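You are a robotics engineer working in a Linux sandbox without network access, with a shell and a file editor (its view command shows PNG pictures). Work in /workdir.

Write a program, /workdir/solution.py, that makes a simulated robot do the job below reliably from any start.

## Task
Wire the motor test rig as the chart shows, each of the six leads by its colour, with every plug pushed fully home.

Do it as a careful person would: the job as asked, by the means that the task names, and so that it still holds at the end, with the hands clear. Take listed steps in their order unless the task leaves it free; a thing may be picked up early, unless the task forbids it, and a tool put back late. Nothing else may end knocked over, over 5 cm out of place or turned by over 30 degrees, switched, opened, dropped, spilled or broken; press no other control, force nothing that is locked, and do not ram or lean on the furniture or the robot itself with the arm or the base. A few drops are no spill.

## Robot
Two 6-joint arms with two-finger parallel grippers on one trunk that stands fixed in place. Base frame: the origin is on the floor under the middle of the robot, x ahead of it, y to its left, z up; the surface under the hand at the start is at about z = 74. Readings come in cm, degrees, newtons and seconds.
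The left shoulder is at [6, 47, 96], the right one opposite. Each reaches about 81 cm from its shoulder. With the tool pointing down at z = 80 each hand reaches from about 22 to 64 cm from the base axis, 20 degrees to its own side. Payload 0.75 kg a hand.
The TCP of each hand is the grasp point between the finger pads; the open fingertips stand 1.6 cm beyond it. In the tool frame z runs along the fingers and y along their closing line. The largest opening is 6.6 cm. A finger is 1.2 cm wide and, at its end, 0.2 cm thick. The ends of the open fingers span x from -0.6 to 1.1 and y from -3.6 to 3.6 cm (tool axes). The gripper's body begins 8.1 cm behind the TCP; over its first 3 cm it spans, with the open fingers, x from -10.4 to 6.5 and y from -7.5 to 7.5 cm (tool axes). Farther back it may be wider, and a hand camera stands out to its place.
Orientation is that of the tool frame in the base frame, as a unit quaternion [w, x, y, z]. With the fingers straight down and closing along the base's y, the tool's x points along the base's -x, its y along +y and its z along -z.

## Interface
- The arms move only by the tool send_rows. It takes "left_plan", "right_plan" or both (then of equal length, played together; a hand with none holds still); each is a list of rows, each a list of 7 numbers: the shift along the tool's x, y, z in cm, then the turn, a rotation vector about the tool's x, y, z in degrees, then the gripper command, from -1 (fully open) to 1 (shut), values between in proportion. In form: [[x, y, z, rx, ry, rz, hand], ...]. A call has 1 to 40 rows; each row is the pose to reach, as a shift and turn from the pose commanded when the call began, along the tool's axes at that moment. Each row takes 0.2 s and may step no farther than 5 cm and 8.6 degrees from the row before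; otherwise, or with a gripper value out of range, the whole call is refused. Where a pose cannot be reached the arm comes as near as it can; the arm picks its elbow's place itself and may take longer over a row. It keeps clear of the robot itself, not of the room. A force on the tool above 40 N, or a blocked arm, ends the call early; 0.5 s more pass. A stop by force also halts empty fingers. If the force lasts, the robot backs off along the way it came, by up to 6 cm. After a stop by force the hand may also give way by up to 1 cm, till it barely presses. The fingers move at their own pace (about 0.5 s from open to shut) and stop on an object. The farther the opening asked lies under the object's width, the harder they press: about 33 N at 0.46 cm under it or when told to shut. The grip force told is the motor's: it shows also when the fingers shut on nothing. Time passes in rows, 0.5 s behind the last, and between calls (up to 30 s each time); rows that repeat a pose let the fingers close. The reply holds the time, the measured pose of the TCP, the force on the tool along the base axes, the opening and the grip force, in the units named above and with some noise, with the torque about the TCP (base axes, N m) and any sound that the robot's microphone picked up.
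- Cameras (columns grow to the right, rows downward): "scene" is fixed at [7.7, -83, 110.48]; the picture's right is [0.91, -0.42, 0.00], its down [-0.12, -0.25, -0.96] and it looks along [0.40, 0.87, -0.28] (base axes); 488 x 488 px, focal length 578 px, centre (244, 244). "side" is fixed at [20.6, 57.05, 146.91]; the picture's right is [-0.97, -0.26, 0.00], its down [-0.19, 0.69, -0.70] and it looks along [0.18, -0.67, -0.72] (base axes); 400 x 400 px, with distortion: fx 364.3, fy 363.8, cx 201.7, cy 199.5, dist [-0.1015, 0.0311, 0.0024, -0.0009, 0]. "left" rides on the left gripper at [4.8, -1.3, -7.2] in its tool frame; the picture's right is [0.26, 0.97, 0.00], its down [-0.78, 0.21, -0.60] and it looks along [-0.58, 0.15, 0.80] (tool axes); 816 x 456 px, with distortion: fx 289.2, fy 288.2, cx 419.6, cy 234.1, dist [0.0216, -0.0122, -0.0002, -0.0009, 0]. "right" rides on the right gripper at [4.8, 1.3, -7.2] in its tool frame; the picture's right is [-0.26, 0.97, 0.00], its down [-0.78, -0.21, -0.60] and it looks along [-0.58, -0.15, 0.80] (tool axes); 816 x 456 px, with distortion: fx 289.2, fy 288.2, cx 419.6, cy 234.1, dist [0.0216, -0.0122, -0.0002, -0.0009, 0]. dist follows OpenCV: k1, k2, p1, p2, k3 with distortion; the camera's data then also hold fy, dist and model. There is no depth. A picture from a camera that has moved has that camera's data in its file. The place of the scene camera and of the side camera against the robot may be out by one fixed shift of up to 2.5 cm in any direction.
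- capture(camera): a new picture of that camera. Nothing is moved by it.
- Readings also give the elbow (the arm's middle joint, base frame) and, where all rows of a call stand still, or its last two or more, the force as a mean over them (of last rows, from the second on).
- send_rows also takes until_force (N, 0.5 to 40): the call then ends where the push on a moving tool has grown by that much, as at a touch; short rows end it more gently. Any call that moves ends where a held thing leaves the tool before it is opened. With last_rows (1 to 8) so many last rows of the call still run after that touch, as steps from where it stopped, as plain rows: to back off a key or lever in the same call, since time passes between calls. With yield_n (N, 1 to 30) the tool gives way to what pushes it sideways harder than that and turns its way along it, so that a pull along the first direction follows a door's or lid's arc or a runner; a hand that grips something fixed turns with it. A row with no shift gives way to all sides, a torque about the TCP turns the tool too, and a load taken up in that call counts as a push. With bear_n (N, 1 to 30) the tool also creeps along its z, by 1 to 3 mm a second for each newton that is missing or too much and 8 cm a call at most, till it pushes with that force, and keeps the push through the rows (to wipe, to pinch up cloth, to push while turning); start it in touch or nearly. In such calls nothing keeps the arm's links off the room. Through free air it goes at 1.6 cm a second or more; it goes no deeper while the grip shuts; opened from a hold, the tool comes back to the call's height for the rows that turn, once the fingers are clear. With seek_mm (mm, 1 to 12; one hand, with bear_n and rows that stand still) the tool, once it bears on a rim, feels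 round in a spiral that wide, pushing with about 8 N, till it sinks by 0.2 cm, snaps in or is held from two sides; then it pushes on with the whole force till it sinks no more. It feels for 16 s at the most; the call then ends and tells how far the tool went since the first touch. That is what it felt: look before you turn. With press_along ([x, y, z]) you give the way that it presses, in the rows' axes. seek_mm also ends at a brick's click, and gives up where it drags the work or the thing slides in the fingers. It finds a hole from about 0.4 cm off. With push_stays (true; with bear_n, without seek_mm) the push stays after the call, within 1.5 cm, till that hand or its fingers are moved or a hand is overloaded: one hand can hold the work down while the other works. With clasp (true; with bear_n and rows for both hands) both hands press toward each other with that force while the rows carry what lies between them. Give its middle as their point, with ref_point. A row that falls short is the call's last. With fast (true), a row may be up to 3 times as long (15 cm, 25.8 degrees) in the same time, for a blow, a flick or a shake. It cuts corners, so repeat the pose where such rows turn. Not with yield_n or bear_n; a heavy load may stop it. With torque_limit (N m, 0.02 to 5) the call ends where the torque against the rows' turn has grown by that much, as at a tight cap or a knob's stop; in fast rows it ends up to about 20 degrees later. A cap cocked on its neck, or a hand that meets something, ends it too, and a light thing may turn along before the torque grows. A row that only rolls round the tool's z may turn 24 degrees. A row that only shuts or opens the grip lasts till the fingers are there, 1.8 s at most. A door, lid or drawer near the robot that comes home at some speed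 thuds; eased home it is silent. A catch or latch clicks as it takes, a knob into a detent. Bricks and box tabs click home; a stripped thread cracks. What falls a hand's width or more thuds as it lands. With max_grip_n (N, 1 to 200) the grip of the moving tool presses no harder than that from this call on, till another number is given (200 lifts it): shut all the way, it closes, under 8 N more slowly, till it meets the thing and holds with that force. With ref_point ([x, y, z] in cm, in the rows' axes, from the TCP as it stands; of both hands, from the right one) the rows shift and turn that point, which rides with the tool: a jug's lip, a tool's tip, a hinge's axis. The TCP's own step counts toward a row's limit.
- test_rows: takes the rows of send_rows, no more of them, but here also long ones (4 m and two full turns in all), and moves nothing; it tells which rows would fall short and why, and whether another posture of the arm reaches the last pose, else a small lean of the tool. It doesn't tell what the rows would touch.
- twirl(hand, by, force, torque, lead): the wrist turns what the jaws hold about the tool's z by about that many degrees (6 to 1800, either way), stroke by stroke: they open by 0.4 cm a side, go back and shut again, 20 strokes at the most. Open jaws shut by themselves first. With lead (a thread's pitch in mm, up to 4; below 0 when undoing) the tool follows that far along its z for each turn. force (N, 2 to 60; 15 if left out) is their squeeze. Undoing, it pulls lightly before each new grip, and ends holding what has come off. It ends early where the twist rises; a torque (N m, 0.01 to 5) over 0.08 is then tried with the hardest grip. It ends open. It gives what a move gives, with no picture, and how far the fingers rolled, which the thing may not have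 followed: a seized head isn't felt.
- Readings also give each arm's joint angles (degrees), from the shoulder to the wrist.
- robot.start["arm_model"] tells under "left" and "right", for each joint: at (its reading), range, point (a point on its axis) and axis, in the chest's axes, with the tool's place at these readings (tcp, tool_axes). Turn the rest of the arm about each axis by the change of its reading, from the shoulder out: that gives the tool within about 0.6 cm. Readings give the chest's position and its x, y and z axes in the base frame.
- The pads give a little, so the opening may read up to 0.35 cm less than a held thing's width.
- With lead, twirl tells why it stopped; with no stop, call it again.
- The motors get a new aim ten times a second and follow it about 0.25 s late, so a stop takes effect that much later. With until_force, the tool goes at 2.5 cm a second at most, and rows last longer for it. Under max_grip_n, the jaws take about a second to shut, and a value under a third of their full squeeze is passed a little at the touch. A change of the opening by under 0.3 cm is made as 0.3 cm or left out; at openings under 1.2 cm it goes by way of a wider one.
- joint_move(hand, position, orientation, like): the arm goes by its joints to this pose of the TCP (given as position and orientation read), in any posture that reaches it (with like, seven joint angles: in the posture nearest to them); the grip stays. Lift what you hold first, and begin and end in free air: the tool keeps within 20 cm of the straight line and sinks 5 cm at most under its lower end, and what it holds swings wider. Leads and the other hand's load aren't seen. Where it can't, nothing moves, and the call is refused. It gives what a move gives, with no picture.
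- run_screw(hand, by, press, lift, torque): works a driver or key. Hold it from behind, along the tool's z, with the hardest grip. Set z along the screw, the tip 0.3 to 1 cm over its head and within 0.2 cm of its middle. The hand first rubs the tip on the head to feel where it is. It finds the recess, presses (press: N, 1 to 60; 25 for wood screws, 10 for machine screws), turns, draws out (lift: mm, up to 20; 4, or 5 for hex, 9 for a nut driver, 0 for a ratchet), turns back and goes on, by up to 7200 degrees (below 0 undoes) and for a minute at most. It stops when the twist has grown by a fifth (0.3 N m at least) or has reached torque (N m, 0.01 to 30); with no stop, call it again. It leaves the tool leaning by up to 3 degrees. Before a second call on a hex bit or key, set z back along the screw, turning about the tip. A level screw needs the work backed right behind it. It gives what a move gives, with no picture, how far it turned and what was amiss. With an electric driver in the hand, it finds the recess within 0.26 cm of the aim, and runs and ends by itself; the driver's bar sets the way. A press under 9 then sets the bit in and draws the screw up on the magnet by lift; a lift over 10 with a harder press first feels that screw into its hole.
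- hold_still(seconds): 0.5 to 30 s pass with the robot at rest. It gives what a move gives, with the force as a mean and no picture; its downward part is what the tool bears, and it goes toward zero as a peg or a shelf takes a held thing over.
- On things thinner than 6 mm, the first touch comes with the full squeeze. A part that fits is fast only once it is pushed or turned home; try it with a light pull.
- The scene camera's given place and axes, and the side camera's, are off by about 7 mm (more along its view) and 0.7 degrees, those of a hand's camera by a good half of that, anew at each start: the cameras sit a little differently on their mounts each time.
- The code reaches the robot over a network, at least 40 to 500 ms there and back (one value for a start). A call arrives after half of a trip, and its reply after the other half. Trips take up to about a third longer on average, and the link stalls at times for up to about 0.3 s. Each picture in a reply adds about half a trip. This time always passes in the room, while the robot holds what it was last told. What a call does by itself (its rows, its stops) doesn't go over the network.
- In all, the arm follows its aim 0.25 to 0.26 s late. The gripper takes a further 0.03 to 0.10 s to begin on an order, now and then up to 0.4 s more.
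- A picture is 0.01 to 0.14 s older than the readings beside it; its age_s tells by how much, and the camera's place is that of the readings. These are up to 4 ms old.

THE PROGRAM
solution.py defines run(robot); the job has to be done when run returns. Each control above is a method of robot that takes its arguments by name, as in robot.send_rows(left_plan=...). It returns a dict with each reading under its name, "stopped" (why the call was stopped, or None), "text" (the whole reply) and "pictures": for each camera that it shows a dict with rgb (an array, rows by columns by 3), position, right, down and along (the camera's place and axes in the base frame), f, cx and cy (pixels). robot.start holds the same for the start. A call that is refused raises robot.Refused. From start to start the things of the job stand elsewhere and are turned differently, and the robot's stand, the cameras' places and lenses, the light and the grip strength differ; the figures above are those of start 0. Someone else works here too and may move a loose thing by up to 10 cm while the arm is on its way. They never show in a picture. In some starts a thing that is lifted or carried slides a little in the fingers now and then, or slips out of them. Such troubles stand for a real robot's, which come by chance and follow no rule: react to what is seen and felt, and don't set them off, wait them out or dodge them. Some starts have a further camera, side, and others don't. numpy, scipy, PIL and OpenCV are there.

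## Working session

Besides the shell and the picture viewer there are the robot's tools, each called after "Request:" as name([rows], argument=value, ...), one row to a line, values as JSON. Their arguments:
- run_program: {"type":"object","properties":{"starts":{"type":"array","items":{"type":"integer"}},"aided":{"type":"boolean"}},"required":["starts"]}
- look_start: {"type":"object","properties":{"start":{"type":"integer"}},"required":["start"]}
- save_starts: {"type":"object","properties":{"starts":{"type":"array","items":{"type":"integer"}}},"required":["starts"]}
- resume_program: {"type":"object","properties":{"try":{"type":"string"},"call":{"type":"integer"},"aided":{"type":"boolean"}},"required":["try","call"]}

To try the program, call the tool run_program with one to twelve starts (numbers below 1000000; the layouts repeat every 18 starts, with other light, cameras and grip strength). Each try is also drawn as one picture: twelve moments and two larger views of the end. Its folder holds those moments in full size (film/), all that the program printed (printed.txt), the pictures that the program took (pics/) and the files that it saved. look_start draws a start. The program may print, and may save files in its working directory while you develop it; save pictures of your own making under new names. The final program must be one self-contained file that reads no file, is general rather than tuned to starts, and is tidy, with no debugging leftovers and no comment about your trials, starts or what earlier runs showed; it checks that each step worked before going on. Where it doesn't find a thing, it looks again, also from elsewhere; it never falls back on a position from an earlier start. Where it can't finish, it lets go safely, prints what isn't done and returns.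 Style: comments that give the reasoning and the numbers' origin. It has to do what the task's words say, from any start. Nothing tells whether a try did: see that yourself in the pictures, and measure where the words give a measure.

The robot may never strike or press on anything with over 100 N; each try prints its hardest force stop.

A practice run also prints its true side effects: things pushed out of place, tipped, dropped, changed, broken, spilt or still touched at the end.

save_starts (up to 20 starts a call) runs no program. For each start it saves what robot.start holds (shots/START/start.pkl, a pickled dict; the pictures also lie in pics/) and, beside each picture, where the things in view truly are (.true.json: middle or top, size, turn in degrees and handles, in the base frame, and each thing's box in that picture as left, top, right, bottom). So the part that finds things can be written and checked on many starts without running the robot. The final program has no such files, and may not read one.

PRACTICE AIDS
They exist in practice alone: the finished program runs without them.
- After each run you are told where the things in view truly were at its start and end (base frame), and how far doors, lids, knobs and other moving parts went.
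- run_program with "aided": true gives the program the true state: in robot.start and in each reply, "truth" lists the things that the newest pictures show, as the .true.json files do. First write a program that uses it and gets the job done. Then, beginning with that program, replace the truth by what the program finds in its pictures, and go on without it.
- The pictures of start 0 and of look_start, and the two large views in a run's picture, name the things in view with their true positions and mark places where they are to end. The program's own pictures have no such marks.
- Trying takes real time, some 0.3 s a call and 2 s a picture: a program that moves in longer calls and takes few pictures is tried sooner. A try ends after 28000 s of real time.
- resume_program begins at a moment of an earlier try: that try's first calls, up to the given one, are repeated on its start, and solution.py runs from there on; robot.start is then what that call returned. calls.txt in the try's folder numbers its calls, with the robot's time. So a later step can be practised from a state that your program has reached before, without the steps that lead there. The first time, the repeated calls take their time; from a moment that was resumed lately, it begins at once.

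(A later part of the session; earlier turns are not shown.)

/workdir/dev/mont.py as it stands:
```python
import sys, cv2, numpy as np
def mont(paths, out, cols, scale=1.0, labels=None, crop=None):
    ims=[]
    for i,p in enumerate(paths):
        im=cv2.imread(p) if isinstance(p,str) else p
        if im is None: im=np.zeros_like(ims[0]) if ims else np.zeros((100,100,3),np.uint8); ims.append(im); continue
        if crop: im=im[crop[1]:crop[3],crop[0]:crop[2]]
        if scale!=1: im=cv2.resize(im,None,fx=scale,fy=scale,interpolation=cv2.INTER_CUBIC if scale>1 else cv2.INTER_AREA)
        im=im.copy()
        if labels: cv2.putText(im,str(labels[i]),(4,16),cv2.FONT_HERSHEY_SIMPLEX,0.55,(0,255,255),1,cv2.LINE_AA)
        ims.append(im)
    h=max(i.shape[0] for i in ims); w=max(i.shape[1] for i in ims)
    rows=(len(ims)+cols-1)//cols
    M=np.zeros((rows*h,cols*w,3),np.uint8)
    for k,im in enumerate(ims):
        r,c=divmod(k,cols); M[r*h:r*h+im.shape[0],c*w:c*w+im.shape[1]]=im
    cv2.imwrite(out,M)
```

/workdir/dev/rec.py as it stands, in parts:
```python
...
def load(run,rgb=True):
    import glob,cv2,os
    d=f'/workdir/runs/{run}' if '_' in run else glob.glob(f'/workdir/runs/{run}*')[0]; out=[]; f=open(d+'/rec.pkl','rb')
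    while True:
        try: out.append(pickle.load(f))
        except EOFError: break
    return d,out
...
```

```bash
cd /workdir/dev; cat src/80_job*
```

```text
# ------------------------------------------------------------------ the job

def squared(held):
    """A plug's pose in the tool's frame once the jaws have centred it and set two faces against the pads."""
    ahead = unit(held[:3, 0] * [1, 0, 1])
    across = np.array([0, np.sign(held[1, 1]), 0])
    return pose(middle_of(held) * [1, 0, 1], np.c_[ahead, across, np.cross(ahead, across)]) @ pose([BODY / 2, 0, 0])


class Job:
    def __init__(self, robot):
        self.link = Link(robot)
        self.arms = [Arm("left", self.link), Arm("right", self.link)]
        self.working = self.bench = None

    # ---- getting about

    def use(self, arm):
        """The arms share the middle of the table, so only one is out at a time."""
        if self.working not in (None, arm):
            self.travel(self.working, parked(self.working), gap=6.6)
        self.working = arm

    def travel(self, arm, target, gap=None, height=8.0):
        """Goes up, across and down, above the plugs that are in their sockets."""
        def above(tool):
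            return raised(tool, max(0, self.bench.table + height - tool[2, 3]))

        if above(arm.tool)[2, 3] > arm.tool[2, 3] + 1 and not arm.move(above(arm.tool)):
            return False
        return arm.move(*arm.swing(arm.tool, above(target)), target, gap=gap)

    # ---- looking

    def survey(self):
        """Calibrates both arms and finds the rig and the plugs; tells whether that worked."""
        left, right = self.arms
        right.move(parked(right))
        views = []
        for shift in ((0, 0, 0), (-3, 3, 2), (-1, -3, 4)):
            fresh = [look_round(arm, shift) for arm in self.arms]
            views += sum(fresh, [])
            mounted = [calibrate_mount(arm, own[:4]) for arm, own in zip(self.arms, fresh)]
            # Well calibrated rays meet within about a third of a pixel.
            units = all(mounted) and calibrate_joints(self.arms, views) < 0.7 and find_rig(views)
            note("survey", mounted, units and units["driver"][:3, 3], left.offsets, right.offsets)
            if units:
                self.bench = Bench(self.arms, units)
                self.bench.chart(views)
                self.bench.loose = {lead: [fit.frame for fit in self.bench.map.plugs(lead)] for lead in LEADS}
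                return True
        return False

    def look_down(self, place):
        """A picture from above a place on the table, taken by the arm on that side."""
        x, y = place[:2]
        arm = self.working if self.working and y * self.working.side > -6 else self.arms[int(y < 0)]
        # Any farther forward, the gripper's body would come near the chart.
        target = tool_pose([np.clip(x, 26, self.bench.row[0, 3] - 6), y, self.bench.table + 13], 0, -12)
        while arm.slack(target) < 3:
            target[:2, 3] += unit(arm.shoulder[:2] - target[:2, 3])
        self.use(arm)
        self.travel(arm, target, gap=6.6)
        return arm.look()

    def refind(self, lead):
        """Looks for a lead's loose plugs, first where they last lay and then ever farther from there."""
        bench, missing = self.bench, len(self.bench.open_sockets(lead))
        places = [middle_of(plug) for plug in bench.loose[lead]] or [apply(bench.row, [-12, 2.5 * lead.port, 0])]
        last = np.mean(places, axis=0)
        if norm(places[0] - last) < 5:
            places = [last]
        sweep = [apply(bench.row, [depth, along, 0]) for along in range(-40, 41, 10) for depth in (-7, -15, -23)]
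        sweep = sorted(sweep, key=lambda place: norm(place - last))
        views, found = [], []
        for place in places + sweep:
            views.append(self.look_down(place))
            if len(views) >= len(places):
                bench.chart(views[-4:])
                found = [fit.frame for fit in bench.map.plugs(lead, missing)]
                if len(found) == missing or found and len(views) >= len(places) + 2:
                    break
        # What lies in the way is judged from nearly straight above, where height does not shift it.
        def overhead(plug):
            return min(views[-4:], key=lambda view: norm((view.camera[:3, 3] - middle_of(plug))[:2]))

        for plug in found:
            if norm((apply(overhead(plug).tool, [0, 0, 0]) - middle_of(plug))[:2]) > 6:
                views.append(self.look_down(middle_of(plug)))
        if found:
            bench.chart(list({overhead(plug): None for plug in found}))
        bench.loose[lead] = found
        note("  refind", lead.name, len(views), [(middle_of(f), round(heading_of(f)), round(roll_of(f))) for f in found])

    def fit_socket(self, socket, views, plug_in):
        """The socket as some pictures show it; taken from the posture in which it is entered, the arm's errors cancel."""
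        frame = self.bench.units[socket.unit]
        parts = UNITS[socket.unit] + placed(self.bench.plugged_parts(socket), inv(frame))
        hidden = {view: placed(socket.lead.solids(), inv(frame) @ plug_in(view)) for view in views}
        fit = fit_model(views, lambda view: parts + hidden[view], frame, [0.2, 0.2, 0.15, 0.4, 0.4, 0.5], (8, 5, 3, 2, 2))
        note("  socket", round(fit.share, 2), fit.count, between(frame, fit.frame), fit.spread[:3])
        return socket.frame({socket.unit: fit.frame})

    def fit_seated(self, socket, view):
        """The socket, and the fit of a plug in or just before it."""
        lead, expected = socket.lead, socket.frame(self.bench.units)
        home = self.fit_socket(socket, [view], lambda view: expected)
        body, _, *tail = lead.solids()
        parts = [body, *tail] + placed(self.bench.plugged_parts(socket), inv(home))
        sigma = [0.3, 0.06, 0.06, 3 if len(lead.tip) == 3 else 20, 3, 3]
        fits = [fit_model([view], parts, home @ pose([-out, 0, 0]), sigma, (6, 4, 3, 2))
                for out in np.arange(0, lead.tip[0], 0.3)]
        best = max(fits, key=lambda fit: fit.share)
        note("  seated", lead.name, socket.unit, round(best.share, 2), best.count, between(home, best.frame), self.link.robot.n)
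        return home, best

    def in_hand(self, view, lead, held):
        """The plug's pose in the tool's frame as a picture shows it, or None."""
        views, prior, reaches = [view.from_tool()], squared(held), (10, 6, 4, 2, 2)
        best = fit_model(views, lead.solids(), prior, [0.15, 0.05, 0.15, 1, 4, 1], reaches)
        note("  in hand", round(best.share, 2), best.count, between(prior, best.frame), view.gap, self.link.robot.n)
        if best.share < 0.6:
            # It may have slid or swung between the pads.
            pivot = pose([-BODY / 2, 0, 0])
            starts = [prior @ pivot @ pose([x, 0, z], rot([0, tilt, 0])) @ inv(pivot)
                      for x in (-0.6, 0, 0.6) for z in (-0.5, 0, 0.3) for tilt in (-20, 0, 20)]
            fits = [fit_model(views, lead.solids(), start, [0.3, 0.05, 0.3, 1, 10, 1], reaches) for start in starts]
            best = max([best._replace(share=best.share + 0.12)] + fits, key=lambda fit: fit.share)
            note("  in hand again", round(best.share, 2), best.count, between(prior, best.frame))
        return best.frame if best.share > 0.45 else None

    # ---- handling

    def pick(self, way):
        """Takes a plug just off the table; gives its pose in the tool's frame, or None."""
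        arm, grasp, lead = way.arm, way.grasp, way.grasp.lead
        target = grasp.site @ fingertips(way.pitch)
        self.use(arm)
        if not self.travel(arm, raised(target, 3.5), gap=grasp.opening + 0.6 if grasp.by_body else 4.0):
            return None
        # It may have been moved meanwhile, or lie tilted on another lead.
        view = arm.look()
        for x, z, roll in itertools.product((0, -0.5, 0.5), (0, 0.4), (0, -25, 25)):
            start = raised(grasp.plug, z) @ pose([x, 0, 0], rot([roll, 0, 0]))
            fit = fit_model([view], lead.solids(), start, [0.4, 0.4, 0.15, 5, 3, 6], (14, 9, 5, 3, 2))
            note("  hover", (x, z, roll), round(fit.share, 2), fit.count, between(grasp.plug, fit.frame), self.link.robot.n)
            if fit.share > 0.5:
                break
        else:
            return None
        target = pose((middle_of(fit.frame) - middle_of(grasp.plug)) * [1, 1, 0]) @ target
        pads = apply(inv(fingertips(way.pitch)), [0, 0, 0])
        arm.move(raised(target, 1.4), gap=grasp.opening)
        arm.settle(raised(target, 1.4), pads, (0.15, 0.15, 0.3), tries=4)
        arm.move(target, free=False)
        miss = apply(arm.tool, pads) - apply(target, pads)
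        note("  down", miss)
        if miss[2] > 0.5:
            # A finger has landed on something.
            self.let_go(arm, grasp.opening)
            return None
        if abs(miss[2]) > 0.12 or norm(miss[:2]) > 0.2:
            arm.move(pose(-0.5 * miss) @ target, free=False)
            note("  down", apply(arm.tool, pads) - apply(target, pads))
        arm.set_gap(0)
        # The pads give by about a millimetre; a cable caught beside the plug shows as a wider opening.
        low, high = (2 * lead.body[0] - 0.3, 2 * lead.body[0] - 0.01) if grasp.by_body else (0.08, 0.75)
        if grasp.by_body and on_its_side(grasp.plug, lead):
            low = 2 * lead.body[1] - 0.3
        note("  shut", arm.gap, self.link.reply[arm.hand + "_wrist_force"])
        if not low < arm.gap < high:
            self.let_go(arm, grasp.opening)
            return None
        held = inv(arm.tool) @ fit.frame
        if grasp.covered:
            # Drawn out backwards, it leaves behind what lies across it.
            back = min(grasp.back, BODY + RELIEF) + lead.tip[0] + 0.5
            arm.move(pose([0, 0, 0.2] - back * grasp.site[:3, 0]) @ arm.tool, stride=1.0, free=False)
        return held

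    def let_go(self, arm, opening):
        arm.set_gap(opening)
        arm.move(pose([-0.4, 0, 3]) @ arm.tool)

    def lay_down(self, way, site):
        """Carries what is held to a place, with the fingertips a little higher than they were when taking it."""
        arm, target = way.arm, site @ fingertips(way.pitch)
        if self.travel(arm, raised(target, 1.5), height=7) and arm.gap > 0.08:
            arm.move(raised(target, 0.15), free=False)
        self.let_go(arm, way.grasp.opening + 0.3)

    def move_aside(self, way):
        site = way.spot @ pose([-way.grasp.back, 0, 0])
        self.lay_down(way, raised(site, way.grasp.site[2, 3] - site[2, 3]))
        plugs = self.bench.loose[way.grasp.lead]
        plugs[:] = [way.spot if plug is way.grasp.plug else plug for plug in plugs]

    def topple(self, lead, plug):
        """Tips a plug that stands on its narrow side over, by brushing across its top."""
        bench, way = self.bench, np.sign(roll_of(plug)) * (1 if abs(roll_of(plug)) < 75 else self.bench.chance.choice([1, -1]))
        # The fingertips pass above a plug that lies flat.
        site = flat_pose([*middle_of(plug)[:2], bench.table + 2 * lead.body[1] + 0.05], heading_of(plug))
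        for pitch, arm in itertools.product((10, 20, 30, 40), self.arms):
            start, end = (site @ pose([0, side * way, 0]) @ fingertips(pitch) for side in (-1.4, 1.8))
            if bench.can_reach(arm, start, 0) and bench.can_reach(arm, end, 0):
                self.use(arm)
                self.travel(arm, raised(start, 1.5), gap=0)
                arm.settle(start, (0, 0, 0), (0.2, 0.2, 0.1), tries=3)
                arm.move(end, stride=0.5, free=False)
                note("  topple", arm.hand, pitch, way, between(end, arm.tool))
                return

    def sight(self, way, held):
        """Carries the held plug up to its socket and measures both; gives the rail between them, or None."""
        arm, socket, lead = way.arm, way.socket, way.socket.lead
        rail = Rail(arm, socket.frame(self.bench.units), held, lead.tip[0])
        # A plug that slides in the fingers or slips out of them stops the arm on the way.
        if not any(arm.gap > lead.body[0] and self.travel(arm, lookout(rail.tool(rail.length))) for _ in range(2)):
            return None
        views = [arm.look()]
        rail.held = self.in_hand(views[0], lead, held)
        if rail.held is None:
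            return None
        end = rail.tool(rail.length + 0.1)
        if not (within_reach(arm, end) and clear_of_rig(end, self.bench.row, 2)):
            return None
        for depth, height in ((-2.5, 0.8), (-0.9, 0)):
            if not arm.move(rail.tool(depth, height)):
                return None
            views.append(arm.look())
        fit = fit_model([view.from_tool() for view in views], lead.solids(), rail.held, [0.1, 0.05, 0.1, 1, 3, 1], (4, 3, 2, 2))
        note("  in hand all", round(fit.share, 2), fit.count, between(rail.held, fit.frame))
        rail.held = fit.frame
        rail.home = self.fit_socket(socket, views[1:], lambda view: view.tool @ rail.held)
        return rail

    def insert(self, way, held):
        """Brings the held plug into its socket; tells whether it stays there."""
        # A socket's chamfer catches the tip from about 1.2 mm off, so further tries are spread by a little more.
        for aims in ([(0, 0), (0, 0.15)], [(0, 0), (0, -0.15)], [(0.18, 0), (-0.18, 0)]):
            rail = self.sight(way, squared(held))
            if rail is None:
                return False
            held = rail.held
            for aside in aims:
                note("  aim", aside)
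                if rail.line_up(aside) and rail.push_home():
                    return True
                if not rail.withdraw():
                    note("  STUCK")
                    return True
                if way.arm.gap < way.socket.lead.body[0]:
                    return False
        return False

    def plug_in(self, way, held):
        arm, bench, lead = way.arm, self.bench, way.socket.lead
        others = [plug for plug in bench.loose[lead] if plug is not way.grasp.plug]
        if self.insert(way, held):
            self.let_go(arm, 2 * lead.body[0] + 0.9)
            bench.plugged.add(way.socket)
            bench.loose[lead] = others
            return True
        if arm.gap < 0.08:
            # It has slipped out, and lies somewhere below the hand.
            bench.loose[lead] = others + [flat_pose([*arm.tool[:2, 3], bench.table], 0)]
            self.let_go(arm, way.grasp.opening)
        else:
            arm.move(pose(-1.5 * bench.row[:3, 0]) @ arm.tool)
            self.lay_down(way, way.grasp.site)
        return False

    def wire(self, lead):
        bench = self.bench
        for attempt in range(8):
            if not bench.open_sockets(lead):
                return
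            checkpoint(self)
            self.refind(lead)
            if not bench.loose[lead]:
                return
            way = bench.next_way(lead)
            tipped = [plug for plug in bench.loose[lead] if on_its_side(plug, lead)]
            if tipped and (way is None or way.spot is not None) and attempt % 3 < 2:
                self.topple(lead, tipped[0])
                continue
            if way and way.spot is not None and norm(way.spot[:2, 3] - way.grasp.plug[:2, 3]) > 7:
                bench.chart(bench.map.views + [self.look_down(middle_of(way.spot))])
                way = bench.next_way(lead)
            if way is None:
                note("NO WAY", lead.name)
                return
            note(lead.name, "->", way.socket.unit, way.arm.hand, way.pitch, "back", way.grasp.back, "open", round(way.grasp.opening, 1), "risk", round(way.grasp.risk, 2), "covered" * int(way.grasp.covered), "" if way.spot is None else f"STAGE {way.spot[:2, 3]}", "t", self.link.reply["time_s"], "call", self.link.robot.n)
            held = self.pick(way)
            if held is None:
                note("  FAILED pick")
                bench.failed_grasps.append(way.grasp)
                bench.setbacks[lead] += 1
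            elif way.spot is not None:
                self.move_aside(way)
            elif not self.plug_in(way, held):
                note("  FAILED insert")
                bench.setbacks[lead] += 1

    def inspect(self):
        """Looks at every plug that was put in, in case the work on the others has loosened it."""
        bench = self.bench
        for socket in sorted(bench.plugged, key=lambda socket: socket.frame(bench.units)[1, 3]):
            _, arm, pitch = min(bench.givers(socket), key=lambda giver: giver[0])
            self.use(arm)
            self.travel(arm, raised(socket.frame(bench.units) @ hold(pitch, 2.5), 5), gap=6.6)
            self.fit_seated(socket, arm.look())


def run(robot):
    job = Job(robot)
    if restore(job) or job.survey():
        for _ in range(2):
            for k in (2, 0, 1, 3, 4, 5):
                job.wire(LEADS[k])
        checkpoint(job)
        job.inspect()
        job.use(None)
        note("OPEN", [(socket.lead.name, socket.unit) for socket in SOCKETS if socket not in job.bench.plugged], "t", job.link.reply["time_s"], "call", robot.n)
```

```bash
cd /workdir/dev; cat mk.py devtail.py lg.py pv.py off.py; ls /workdir /workdir/tries 2>/dev/null | head -60
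```

```text
"""builds a development solution.py: the parts + recorder + log + checkpoints.  mk.py [try call] for a resume"""
import glob,sys
src=''.join(open(f).read()+'\n\n' for f in sorted(glob.glob('/workdir/dev/src/*.py')))
RES=(glob.glob(f'/workdir/runs/{sys.argv[1]}')[0],int(sys.argv[2])) if len(sys.argv)>2 else None
src+=f'RESUME={RES!r}\n'+open('/workdir/dev/devtail.py').read()
open('/workdir/solution.py','w').write(src)
import sys, time, traceback, pickle
sys.path.insert(0, '/workdir/dev')
from rec import Recorder, load
np.set_printoptions(precision=2, suppress=True, linewidth=200, legacy='1.25')
_log = open('log.txt', 'w'); _run = run; _states = {}; _t0 = time.time()
def note(*words): print(*words, file=_log, flush=True)
_ARM = ('offsets', 'mount', 'seen_mount', 'given_mount', 'command', 'grip', 'sag')
def checkpoint(job):
    b = job.bench
    _states[job.link.robot.n] = pickle.dumps(dict(arms=[{k: getattr(a, k) for k in _ARM} for a in job.arms], units=b.units, loose={l.name: p for l, p in b.loose.items()},
        plugged=[SOCKETS.index(s) for s in b.plugged], working=job.working and job.working.hand, model=job.link.robot.start['arm_model']))
    pickle.dump(_states, open('states.pkl', 'wb')); note('@', job.link.robot.n, round(time.time() - _t0), round(time.process_time()))
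def restore(job):
    if not RESUME: return False
    s = pickle.loads(pickle.load(open(RESUME[0] + '/states.pkl', 'rb'))[RESUME[1]])
    for a, d in zip(job.arms, s['arms']): a.__dict__.update(d)
    b = job.bench = Bench(job.arms, s['units']); b.loose = {l: s['loose'][l.name] for l in LEADS}; b.plugged = {SOCKETS[k] for k in s['plugged']}
    job.working = {a.hand: a for a in job.arms}.get(s['working']); return True
def run(robot):
    r = Recorder(robot)
    if RESUME:
        first = load(RESUME[0].split('/')[-1])[1][0][2]; r.start = dict(robot.start); r.n = RESUME[1]
        for k in ('arm_model', 'chest position'): r.start.setdefault(k, first[k])
        r.start['pictures'] = first['pictures']
        r.f.seek(0); r.f.truncate(); r.put('start', {}, r.start)
    try: _run(r)
    except Exception:
        note(traceback.format_exc()); raise
    note('real', round(time.time() - _t0), 'cpu', round(time.process_time()))
"""lg.py run [from to]: compact log"""
import sys,re
L=open(f'/workdir/runs/{sys.argv[1]}/log.txt').read().replace('array(','').split('\n')
a,b=(int(sys.argv[2]),int(sys.argv[3])) if len(sys.argv)>3 else (0,9999)
out=[];cur=0
f=lambda l:[float(x) for x in re.findall(r'-?\d+\.?\d*(?:e-?\d+)?',l)]
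line=''
for l in L:
    t=l.strip()
    if t.startswith('@'):
        cur=int(t.split()[1]); 
        if line: out.append(line)
        line=f'@{cur}' if a<=cur<=b else ''; continue
    if not a<=cur<=b: continue
    v=f(t)
    if t.startswith('refind'): line+=' '+re.sub(r'\s+',' ',t[7:]).replace('), ',' ').replace('([ ','(').replace('([','(').replace(']','').replace('[','')
    elif '->' in t: line+=' | '+re.sub(r' t \d.*','',t.split('->')[1]).replace('back ','b').replace('open ','o').replace('risk ','r').strip()+' |'
    elif t.startswith('hover'): line+=f' h{v[3]}'
    elif t.startswith('down'): line+=f' d{max(map(abs,v))}' if max(map(abs,v))>0.2 else ''
    elif t.startswith('shut'): line+=f' g{v[0]}'
    elif t.startswith('in hand again'): line+=f' AGAIN{v[0]}({v[2]},{v[4]},{v[6]})'
    elif t.startswith('in hand all'): line+=f' a{v[0]}'
    elif t.startswith('in hand'): line+=f' i{v[0]}'
    elif t.startswith('socket'): line+=f' s{v[0]}'
    elif t.startswith('aim'): line+=' A'
    elif t.startswith('stroke'): line+='.'
    elif t.startswith('press'): line+=f' {int(v[0])}:{v[1]}'+('*' if 'snap' in t else '')
    elif t.startswith('withdraw'): line+=' W'
    elif t.startswith('seated'): out.append(line+' '+re.sub(r'\s+',' ',t)); line=''
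    else: line+=' '+t[:170]
out.append(line); print('\n'.join(o for o in out if o))
"""pv.py run out cols scale calls... : montage of a run's captures by call number (a:b ranges), turned upright"""
import sys,cv2,glob,os,numpy as np
from mont import mont
from rec import picfiles,load
d,L=load(sys.argv[1]); F=picfiles(d); base=0
if os.path.exists(d+'/log.txt'):
    first=open(d+'/log.txt').readline().split()
    if first[0]=='@': base=int(first[1])
calls=[n+base for n,(name,_,_) in enumerate(L) if name=='capture']; F=F[-len(calls):] if base else F
want=set()
for a in sys.argv[5:]: want|=set(range(*map(int,a.split(':')))) if ':' in a else {int(a)}
sel=[(c,f) for c,f in zip(calls,F) if c in want]
ims=[(255*(cv2.imread(f)[::-1,::-1]/255.)**0.7).astype(np.uint8) for c,f in sel]
mont(ims,f'/workdir/v/{sys.argv[2]}.png',int(sys.argv[3]),float(sys.argv[4]),labels=[f'{c} {os.path.basename(f)[4:9]}' for c,f in sel])
"""offline: state(run, checkpoint) -> bench, arms, views by call"""
from lib import *
import rec,types
def note(*a): print(*a)
import lib; lib.note=note
def state(run,cp,calls=()):
    d,L=rec.load(run); first=open(d+'/log.txt').readline().split(); base=int(first[1]) if first[0]=='@' else 0
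    s=pickle.loads(pickle.load(open(d+'/states.pkl','rb'))[cp])
    link=Link(types.SimpleNamespace(start=L[0][2],n=0)); arms=[Arm(h,link) for h in ('left','right')]
    for a,x in zip(arms,s['arms']): a.__dict__.update(x)
    b=Bench(arms,s['units']); b.loose={l:s['loose'][l.name] for l in LEADS}; b.plugged={SOCKETS[k] for k in s['plugged']}
    F=rec.picfiles(d); caps=[n for n,(name,_,_) in enumerate(L) if name=='capture']; F=F[-len(caps):]; V={}
    for n,f in zip(caps,F):
        if n+base in calls:
            h=L[n][1]['camera']; p=dict(L[n][2]['pictures'][h]); p['rgb']=cv2.imread(f)[...,::-1]
            last=next(r for name,_,r in L[n::-1] if 'left_position' in r)
            V[n+base]=arms[h=='right'].view(p,last[h+'_finger_gap'])
    return b,arms,V
/workdir:
dev
pics
runs
shots
solution.py
start0
v
```

```bash
cd /workdir/dev; python lg.py 015_start21 | cut -c1-220 | head -150
```

```text
 survey [True, True] [56.88 -9.84 73.93] [-1.11  0.24 -0.22  1.87  0.26  2.28] [ 1.06  0.15 -0.26 -2.1  -1.64  0.98]
@47 blue 4 (46.93, -0.68, 74.43 1, 3 (47.37, -4.75, 74.56 5, 0) | driver right 40 b1.45 o2.7 r0.0 | h0.82 d0.27 g1.58 i0.53 AGAIN0.65(0.05,0.06,-0.69) a0.55 s0.88 A. 8:0.38 14:0.85 20:0.99* 0:0.95
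@76 blue 4 (47.19, -0.56, 74.43 5, 1) | Z motor left 35 b1.45 o2.7 r0.0 | h0.81 d0.22 g1.58 i0.54 AGAIN0.66(-0.01,0.1,-2.18) a0.57 s0.9 A... 8:0.35 14:0.97* 0:0.96
@106 red 4 (51.52, 9.35, 74.3  -1, 1 (51.32, 3.72, 74.44 -2, -2) | X motor left 30 b1.45 o2.7 r0.0 | h0.82 d0.41 d0.25 g1.58 i0.64 a0.62 s0.86 A... 8:0.47 14:0.93* 0:0.91
@139 red 3 (51.35, 3.78, 74.43 -14, -1) | driver left 20 b2.0 o2.7 r0.0  STAGE [44.84 -0.9 ] | h0.91 g1.58
@157 red 6 (44.24, -1.63, 74.42 -29, 5) | driver right 20 b1.45 o2.7 r0.0  STAGE [50.85 -3.87] | h0.94 d0.55 FAILED pick
@178 red 2 (44.21, -1.56, 74.4  -29, 6) | driver left 30 b1.0 o2.7 r0.0  STAGE [37.37 -6.93] | h0.82 d0.25 g1.58 MISS 196 [-2.42 -0.31  0.6  -1.12  0.14 -0.21]
@199 red 1 (39.14, -6.33, 74.47 -62, 7) | driver left 10 b8.6 o1.3 r0.0 covered STAGE [46.35 -2.89] | h0.43 h0.49 h0.42 h0.57 g0.17
@221 red 4 (40.64, -2.53, 74.37 167, 1) | driver right 10 b1.45 o2.7 r0.0  STAGE [37.33  1.07] | h0.88 d0.36 g1.6
@243 red 1 (34.34, 2.17, 74.45 91, -3) | driver right 20 b1.0 o2.3 r0.13  STAGE [46.35 -2.89] | h0.92 g1.6
@259 red 2 (43.91, -3.19, 74.48 104, -5) | driver right 40 b1.45 o2.3 r0.11 | h0.81 d0.31 d0.31 g1.6 i0.18 AGAIN0.58(0.15,0.76,-18.03) FAILED insert
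@278 green 1 (48.16, 20.01, 74.34 19, -2 (46.31, 25.34, 74.36 19, 6) | Y motor left 30 b1.45 o2.7 r0.0 | h0.82 g1.58 i0.6 AGAIN0.72(0.06,0.0,0.48) a0.59 s0.87 A.... 8:0.54 14:1.02* 0:1.01
@303 green 1 (48.26, 20.05, 74.35 14, -1) | driver left 20 b1.45 o2.7 r0.0  STAGE [37.32  2.07] | h0.94 g1.58
@317 green 1 (36.78, 2.42, 74.4  -59, 5) | driver left 20 b1.45 o2.7 r0.0  STAGE [41.85 -2.91] | h0.94 g1.58
@331 green 5 (42.1 , -1.64, 74.43 -56, 2) | driver left 20 b2.0 o2.7 r0.0  STAGE [37.33  1.07] | h0.84 g1.58
@355 green 1 (36.32, 1.11, 74.4  -55, 5) | driver left 20 b1.45 o2.7 r0.0  STAGE [41.85 -2.91] | h0.92 g1.58
@369 green 5 (41.97, -1.86, 74.42 -49, 3) | driver left 20 b1.45 o2.3 r0.01  STAGE [37.33  1.07] | h0.91 g1.58
@392 green 1 (37.08, 0.82, 74.43 -60, 6) | driver left 20 b1.45 o2.7 r0.0 covered STAGE [41.85 -2.91] | h0.94 d0.22 g1.6
@407 green 4 (40.77, -2.62, 74.53 -45, 7) | driver right 25 b2.0 o2.7 r0.0 | h0.81 d0.22 g1.58 i0.64 a0.64 s0.86 A.. 8:0.54 14:0.99* 0:0.97
@437 yellow 1 (51.28, -11.5 , 74.49 -22, 5 (48.29, -16.28, 74.48 -26, 1) | probe right 30 b1.45 o2.3 r0.0 | h0.74 g1.18 i0.49 AGAIN0.61(0.03,0.04,0.47) a0.47 s0.91 A.. 8:0.65 14:1.55* 0:1.57
@460 yellow 1 (51.31, -11.92, 74.5  25, -1) | driver right 30 b1.45 o2.3 r0.0 | h0.78 g1.18 i0.55 AGAIN0.67(0.03,0.05,0.59) a0.52 s0.89 A.. 8:0.76 14:1.52* 0:1.49
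@482 white 1 (41.14, -28.95, 74.42 6, -1 (40.51, -23.34, 74.4  6, -2) | jog unit right 15 b1.45 o2.7 r0.0 | h0.84 g1.58 i0.63 a0.6 s0.64 A.... 8:0.44 14:0.82* 0:0.8
@505 white 1 (40.51, -23.34, 74.43 6, 0) | driver right 10 b5.1 o1.3 r0.0 covered STAGE [ 41.97 -27.91] | h0.76 g0.19
@519 white 4 (45.11, -21.26, 74.43 39, 0) | driver right 20 b1.45 o2.7 r0.0 | h0.85 g1.58 i0.51 AGAIN0.63(0.04,0.01,1.02) a0.48 s0.81 A..... 8:0.38 14:0.79 20:0.9* 0:0.88
@551 black 4 (39.55, -40.16, 74.51 6, -1 (39.5 , -27.14, 74.9  20, -41) | supply right 10 b1.45 o2.3 r0.0 | h0.78 g1.18 i0.73 a0.6 s0.95 A... 8:0.54 14:0.88* 0:0.84
@580 black 1 (39.49, -27.07, 74.55 21, -2) | driver right 15 b1.45 o2.3 r0.04 | h0.75 d0.97 FAILED pick
@588 black 1 (39.92, -26.17, 74.56 69, -1) | driver right 30 b1.45 o2.3 r0.0 | h0.6 g1.18 i0.68 a0.61 s0.88 A.. 8:0.56 14:1.1* 0:1.07
@610 red 1 (44.92, -2.89, 74.45 114, -3) | driver right 20 b1.45 o2.3 r0.06  STAGE [44.88 -9.9 ] | h0.9 d0.29 d0.28 g1.6
@626 red 1 (43.73, -9.93, 74.5  81, -4) | driver right 20 b2.0 o2.3 r0.19  STAGE [40.38 -9.92] | h0.87 d0.28 d0.27 g1.1 FAILED pick
@637 red 1 (43.41, -10.03, 74.51 97, -3) | driver right 20 b1.0 o2.3 r0.16  STAGE [40.38 -9.92] | h0.91 g1.58
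@650 red 1 (40.23, -8.02, 74.48 81, -5) | driver right 20 b1.45 o2.3 r0.18 covered STAGE [47.85 -2.88] | h0.91 d0.24 d0.27 g1.58
@667 red 3 (45.88, -3.4 , 74.49 94, 0) | driver right 20 b1.0 o2.3 r0.14  STAGE [ 41.88 -10.91] | h0.93 g1.58
@686 red 1 (42.1 , -8.94, 74.45 72, -4) | driver right 20 b2.0 o2.3 r0.17  STAGE [38.87 -7.93] | h0.89 d0.26 d0.25 g1.6
@700 red 1 (37.23, -7.67, 74.49 40, -2) | driver right 20 b2.0 o2.7 r0.12  STAGE [ 41.88 -10.91] | h0.87 g1.6
@713 red 1 (41.45, -9.54, 74.49 52, 2) | driver right 20 b2.0 o2.3 r0.1  STAGE [37.37 -7.93] | h0.55 d0.27 d0.26 g1.81 FAILED pick
@725 s0.99 seated black supply 0.28 62 [-0.81 -0.03 -0. -4.49 -0.35 0.71] 728
 s0.75 seated white jog unit 0.86 62 [ 0.02 0.02 0.03 1.52 -1.88 -0.64] 730
 s0.95 seated yellow probe 0.79 61 [-0. -0.01 0.01 -1.2 0.08 -0.35] 732
 s0.93 seated black driver 0.51 61 [ 0.07 -0. 0. -4.71 -0.37 -0.11] 734
 s0.87 seated white driver 0.85 66 [-0.05 0.02 0.02 0.71 -1.87 1.2 ] 736
 s0.81 seated yellow driver 0.81 62 [ 0.03 -0.01 0.01 0.35 -0.75 0.12] 738
 s0.83 seated blue driver 0.83 63 [-0.02 -0.01 -0. -0.79 -2.24 -1.75] 740
 s0.86 seated green driver 0.81 63 [ 0.05 0.01 -0.01 -0.48 0.02 -1.31] 742
 s0.82 seated blue Z motor 0.79 66 [-0.05 -0.02 -0. -0.04 -0.06 4.11] 745
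 s0.83 seated red X motor 0.77 68 [-0.01 -0. -0. 0.19 0.29 1.62] 747
 s0.82 seated green Y motor 0.77 68 [-0. 0.01 -0.02 0.43 1.18 3.2 ] 749
 OPEN [('red', 'driver')] t 1133.0 call 750 real 1466 cpu 66 
```

```bash
cd /workdir/dev; python pv.py 015_start21 a 3 0.62 139:200 && python pv.py 015_start21 b 3 0.62 199:275; ls /workdir/runs/015_start21 /workdir/runs/015_start21/film
```

```text
/workdir/runs/015_start21:
calls.txt
film
film.png
log.txt
pics
printed.txt
rec.pkl
solution.py
states.pkl

/workdir/runs/015_start21/film:
00_0s.png
01_33s.png
02_91s.png
03_132s.png
04_184s.png
05_258s.png
06_408s.png
07_563s.png
08_697s.png
09_817s.png
10_1006s.png
11_1133s.png
```

View /workdir/v/a.png

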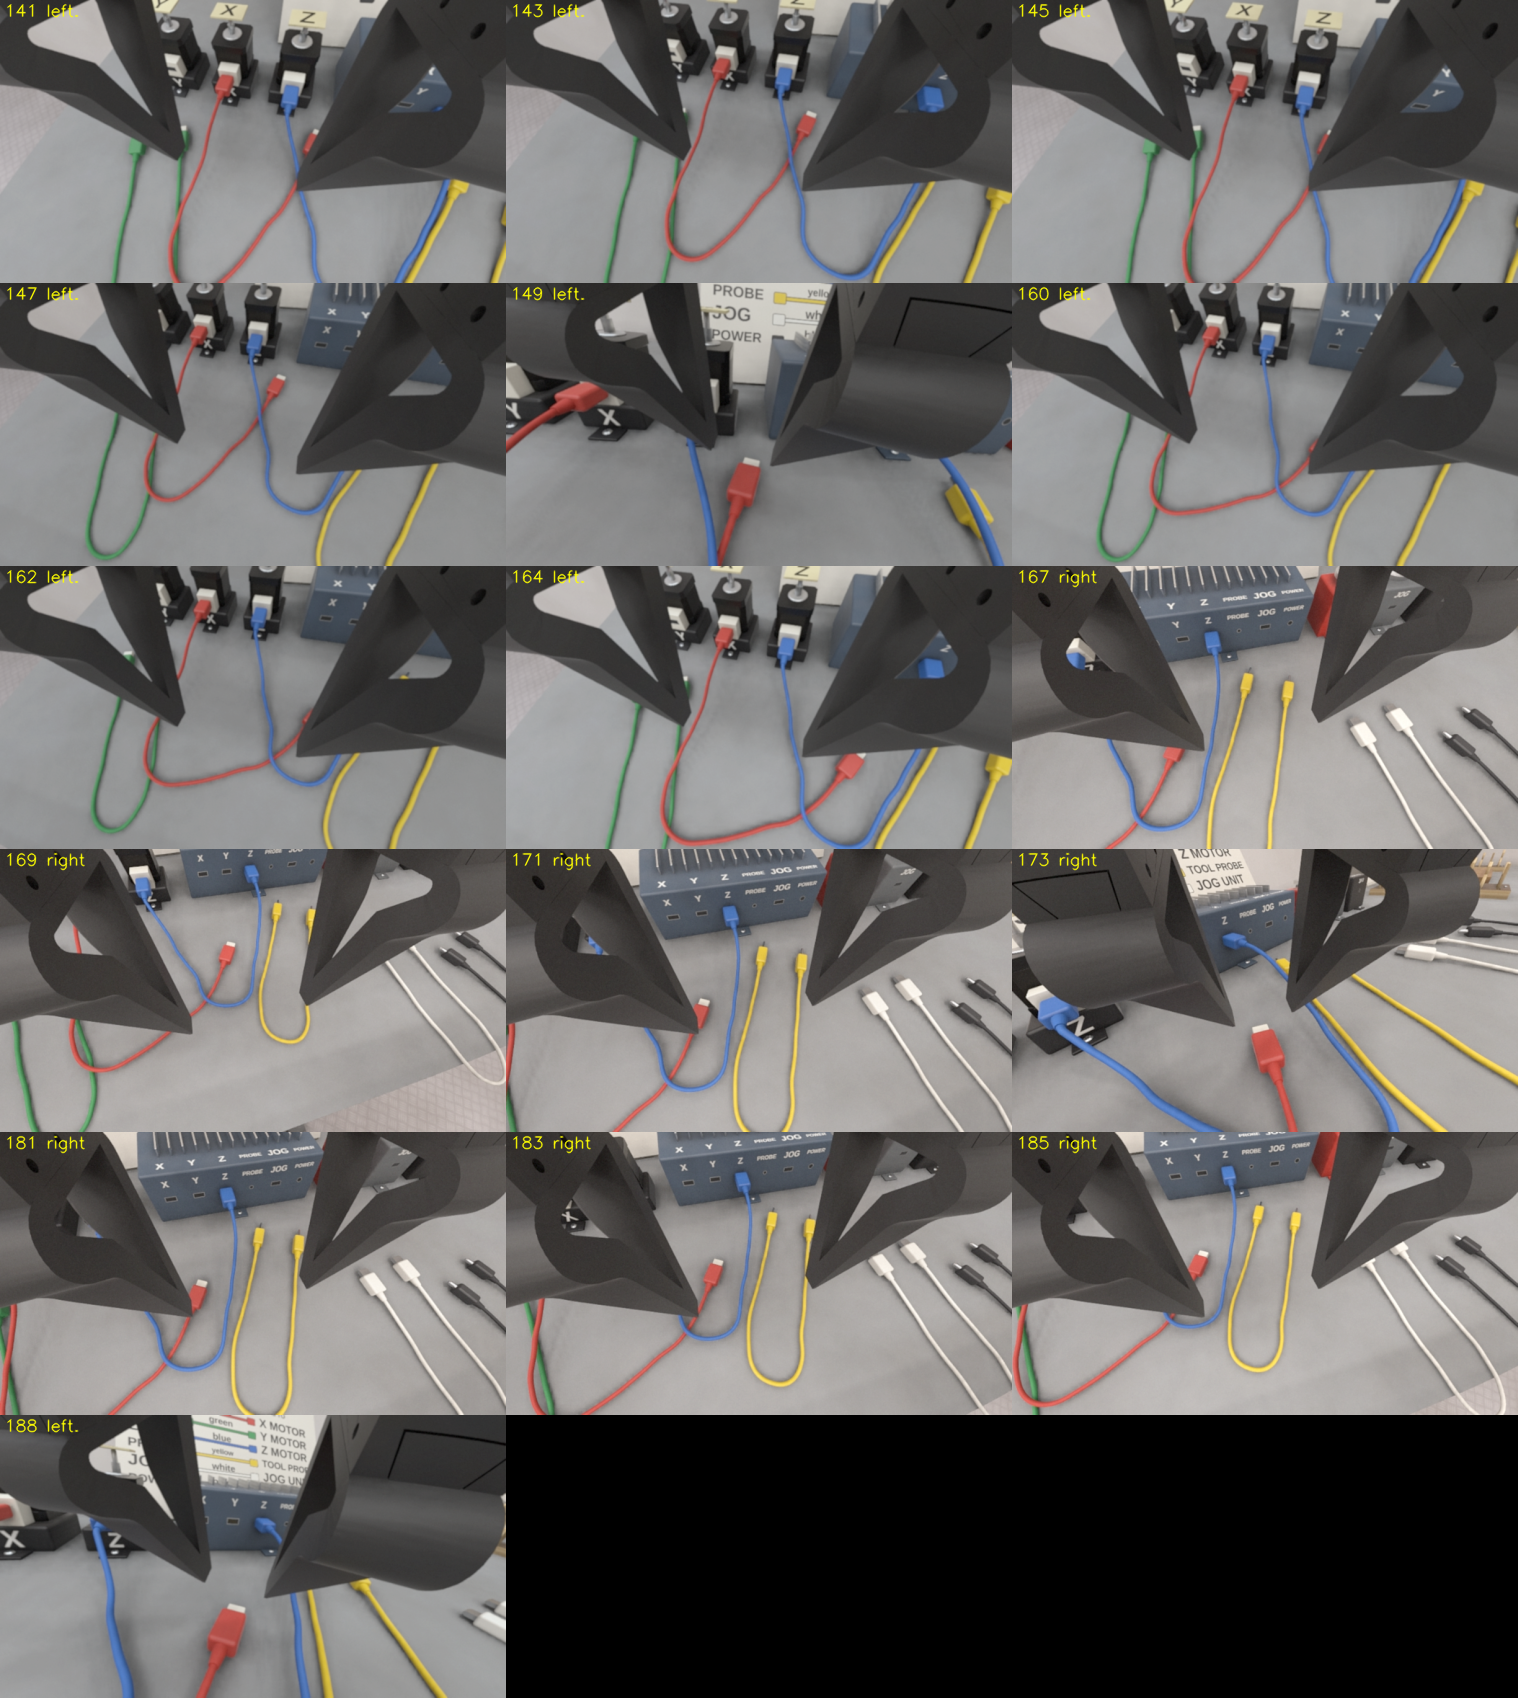

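View /workdir/v/b.png

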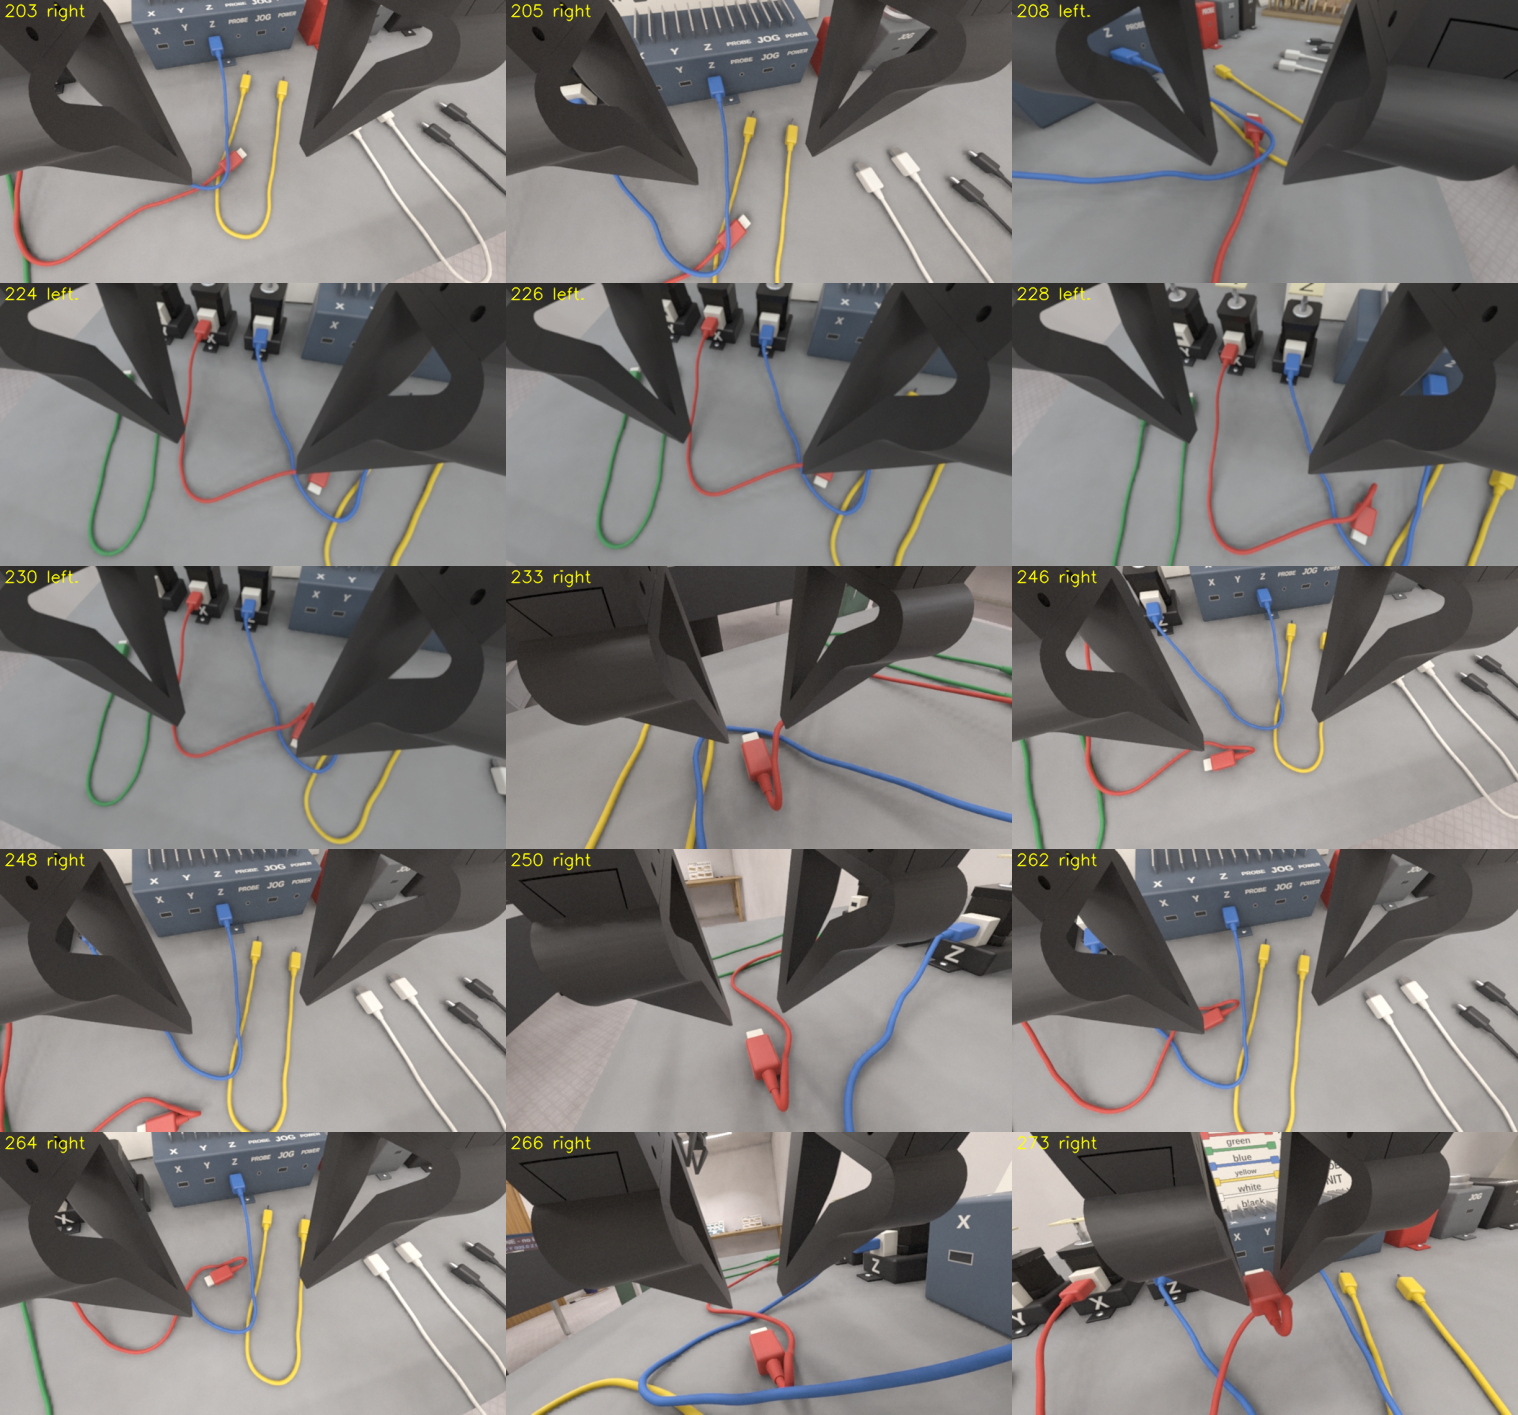

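```bash
cd /workdir/dev; cat lib.py | head -40; ls cache | head -30; ls /workdir/shots | tr '\n' ' '; python - <<'E'
import pickle,numpy as np
np.set_printoptions(precision=1,suppress=True)
for n in range(18):
    r=pickle.load(open(f'cache/rig{n}.pkl','rb')); print(n,type(r), r['driver'][:3,3] if isinstance(r,dict) else r)
E
```

```text
"""dev loader: executes the src parts in one namespace"""
import glob as _g, os as _os
for _f in sorted(_g.glob('/workdir/dev/src/*.py')):
    exec(compile(open(_f).read(),_f,'exec'))
import pickle
np.set_printoptions(precision=2,suppress=True,linewidth=170)
from mont import mont
def start_of(n): return pickle.load(open(f'/workdir/shots/{n}/start.pkl','rb'))
def oldpics(run): return [e for e in pickle.load(open(f'/workdir/runs/{run}/log.pkl','rb')) if e['kind']=='pic']
def draw(view,items,scale=2,gamma=0.7,crop=None,flip=True,pad=25,**how):
    im=(255*(view.rgb[...,::-1]/255.)**gamma).astype(np.uint8)
    im=cv2.resize(im,None,fx=scale,fy=scale,interpolation=cv2.INTER_CUBIC); allp=[]
    for k,(solids,frame) in enumerate(items):
        p,n,o=visible_outline(view,solids,frame,**how)
        if not len(p): continue
        uv=(view.project(apply(frame,p))+0.5)*scale-0.5; allp.append(uv)
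        for u in uv: cv2.circle(im,(int(round(u[0]*16)),int(round(u[1]*16))),12,[(0,255,255),(255,0,255),(255,255,0)][k%3],-1,cv2.LINE_AA,4)
    if crop=='auto' and allp:
        a=np.vstack(allp); lo=np.maximum(a.min(0)-pad*scale,0).astype(int); hi=(a.max(0)+pad*scale).astype(int); im=im[lo[1]:hi[1],lo[0]:hi[0]]
    elif isinstance(crop,tuple): im=im[int(max(crop[1],0)*scale):int(crop[3]*scale),int(max(crop[0],0)*scale):int(crop[2]*scale)]
    return np.ascontiguousarray(im[::-1,::-1]) if flip else im
cal0.pkl
cal1.pkl
cal10.pkl
cal11.pkl
cal12.pkl
cal13.pkl
cal14.pkl
cal15.pkl
cal16.pkl
cal17.pkl
cal2.pkl
cal3.pkl
cal4.pkl
cal5.pkl
cal6.pkl
cal7.pkl
cal8.pkl
cal9.pkl
plugs0.pkl
plugs1.pkl
plugs10.pkl
plugs11.pkl
plugs12.pkl
plugs13.pkl
plugs14.pkl
plugs15.pkl
plugs16.pkl
plugs17.pkl
plugs2.pkl
plugs3.pkl
0 1 10 1000 1001 11 12 13 14 15 16 17 18 19 2 20 21 22 23 3 36 37 38 39 4 5 5003 6 7 77777 8 9 0 <class 'dict'> [51.7 -4.2 73.9]
1 <class 'dict'> [51.4 -5.  73.9]
2 <class 'dict'> [ 56.7 -15.   74.2]
3 <class 'dict'> [56.9 -9.9 73.9]
4 <class 'dict'> [51.8 -5.4 74. ]
5 <class 'dict'> [51.9 -9.9 74. ]
6 <class 'dict'> [ 51.4 -20.2  74.1]
7 <class 'dict'> [51.2 -9.9 73.8]
8 <class 'dict'> [51.4 -5.5 74. ]
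9 <class 'dict'> [ 56.4 -15.1  74. ]
10 <class 'dict'> [51.2  5.2 74.2]
11 <class 'dict'> [51.5 -5.2 73.6]
12 <class 'dict'> [51.5  0.2 74.1]
13 <class 'dict'> [55.7 -9.9 73.4]
14 <class 'dict'> [51.  -9.8 73.9]
15 <class 'dict'> [ 56.8 -10.4  74. ]
16 <class 'dict'> [ 50.8 -10.2  73.5]
17 <class 'dict'> [51.7 -9.6 73.6]
```

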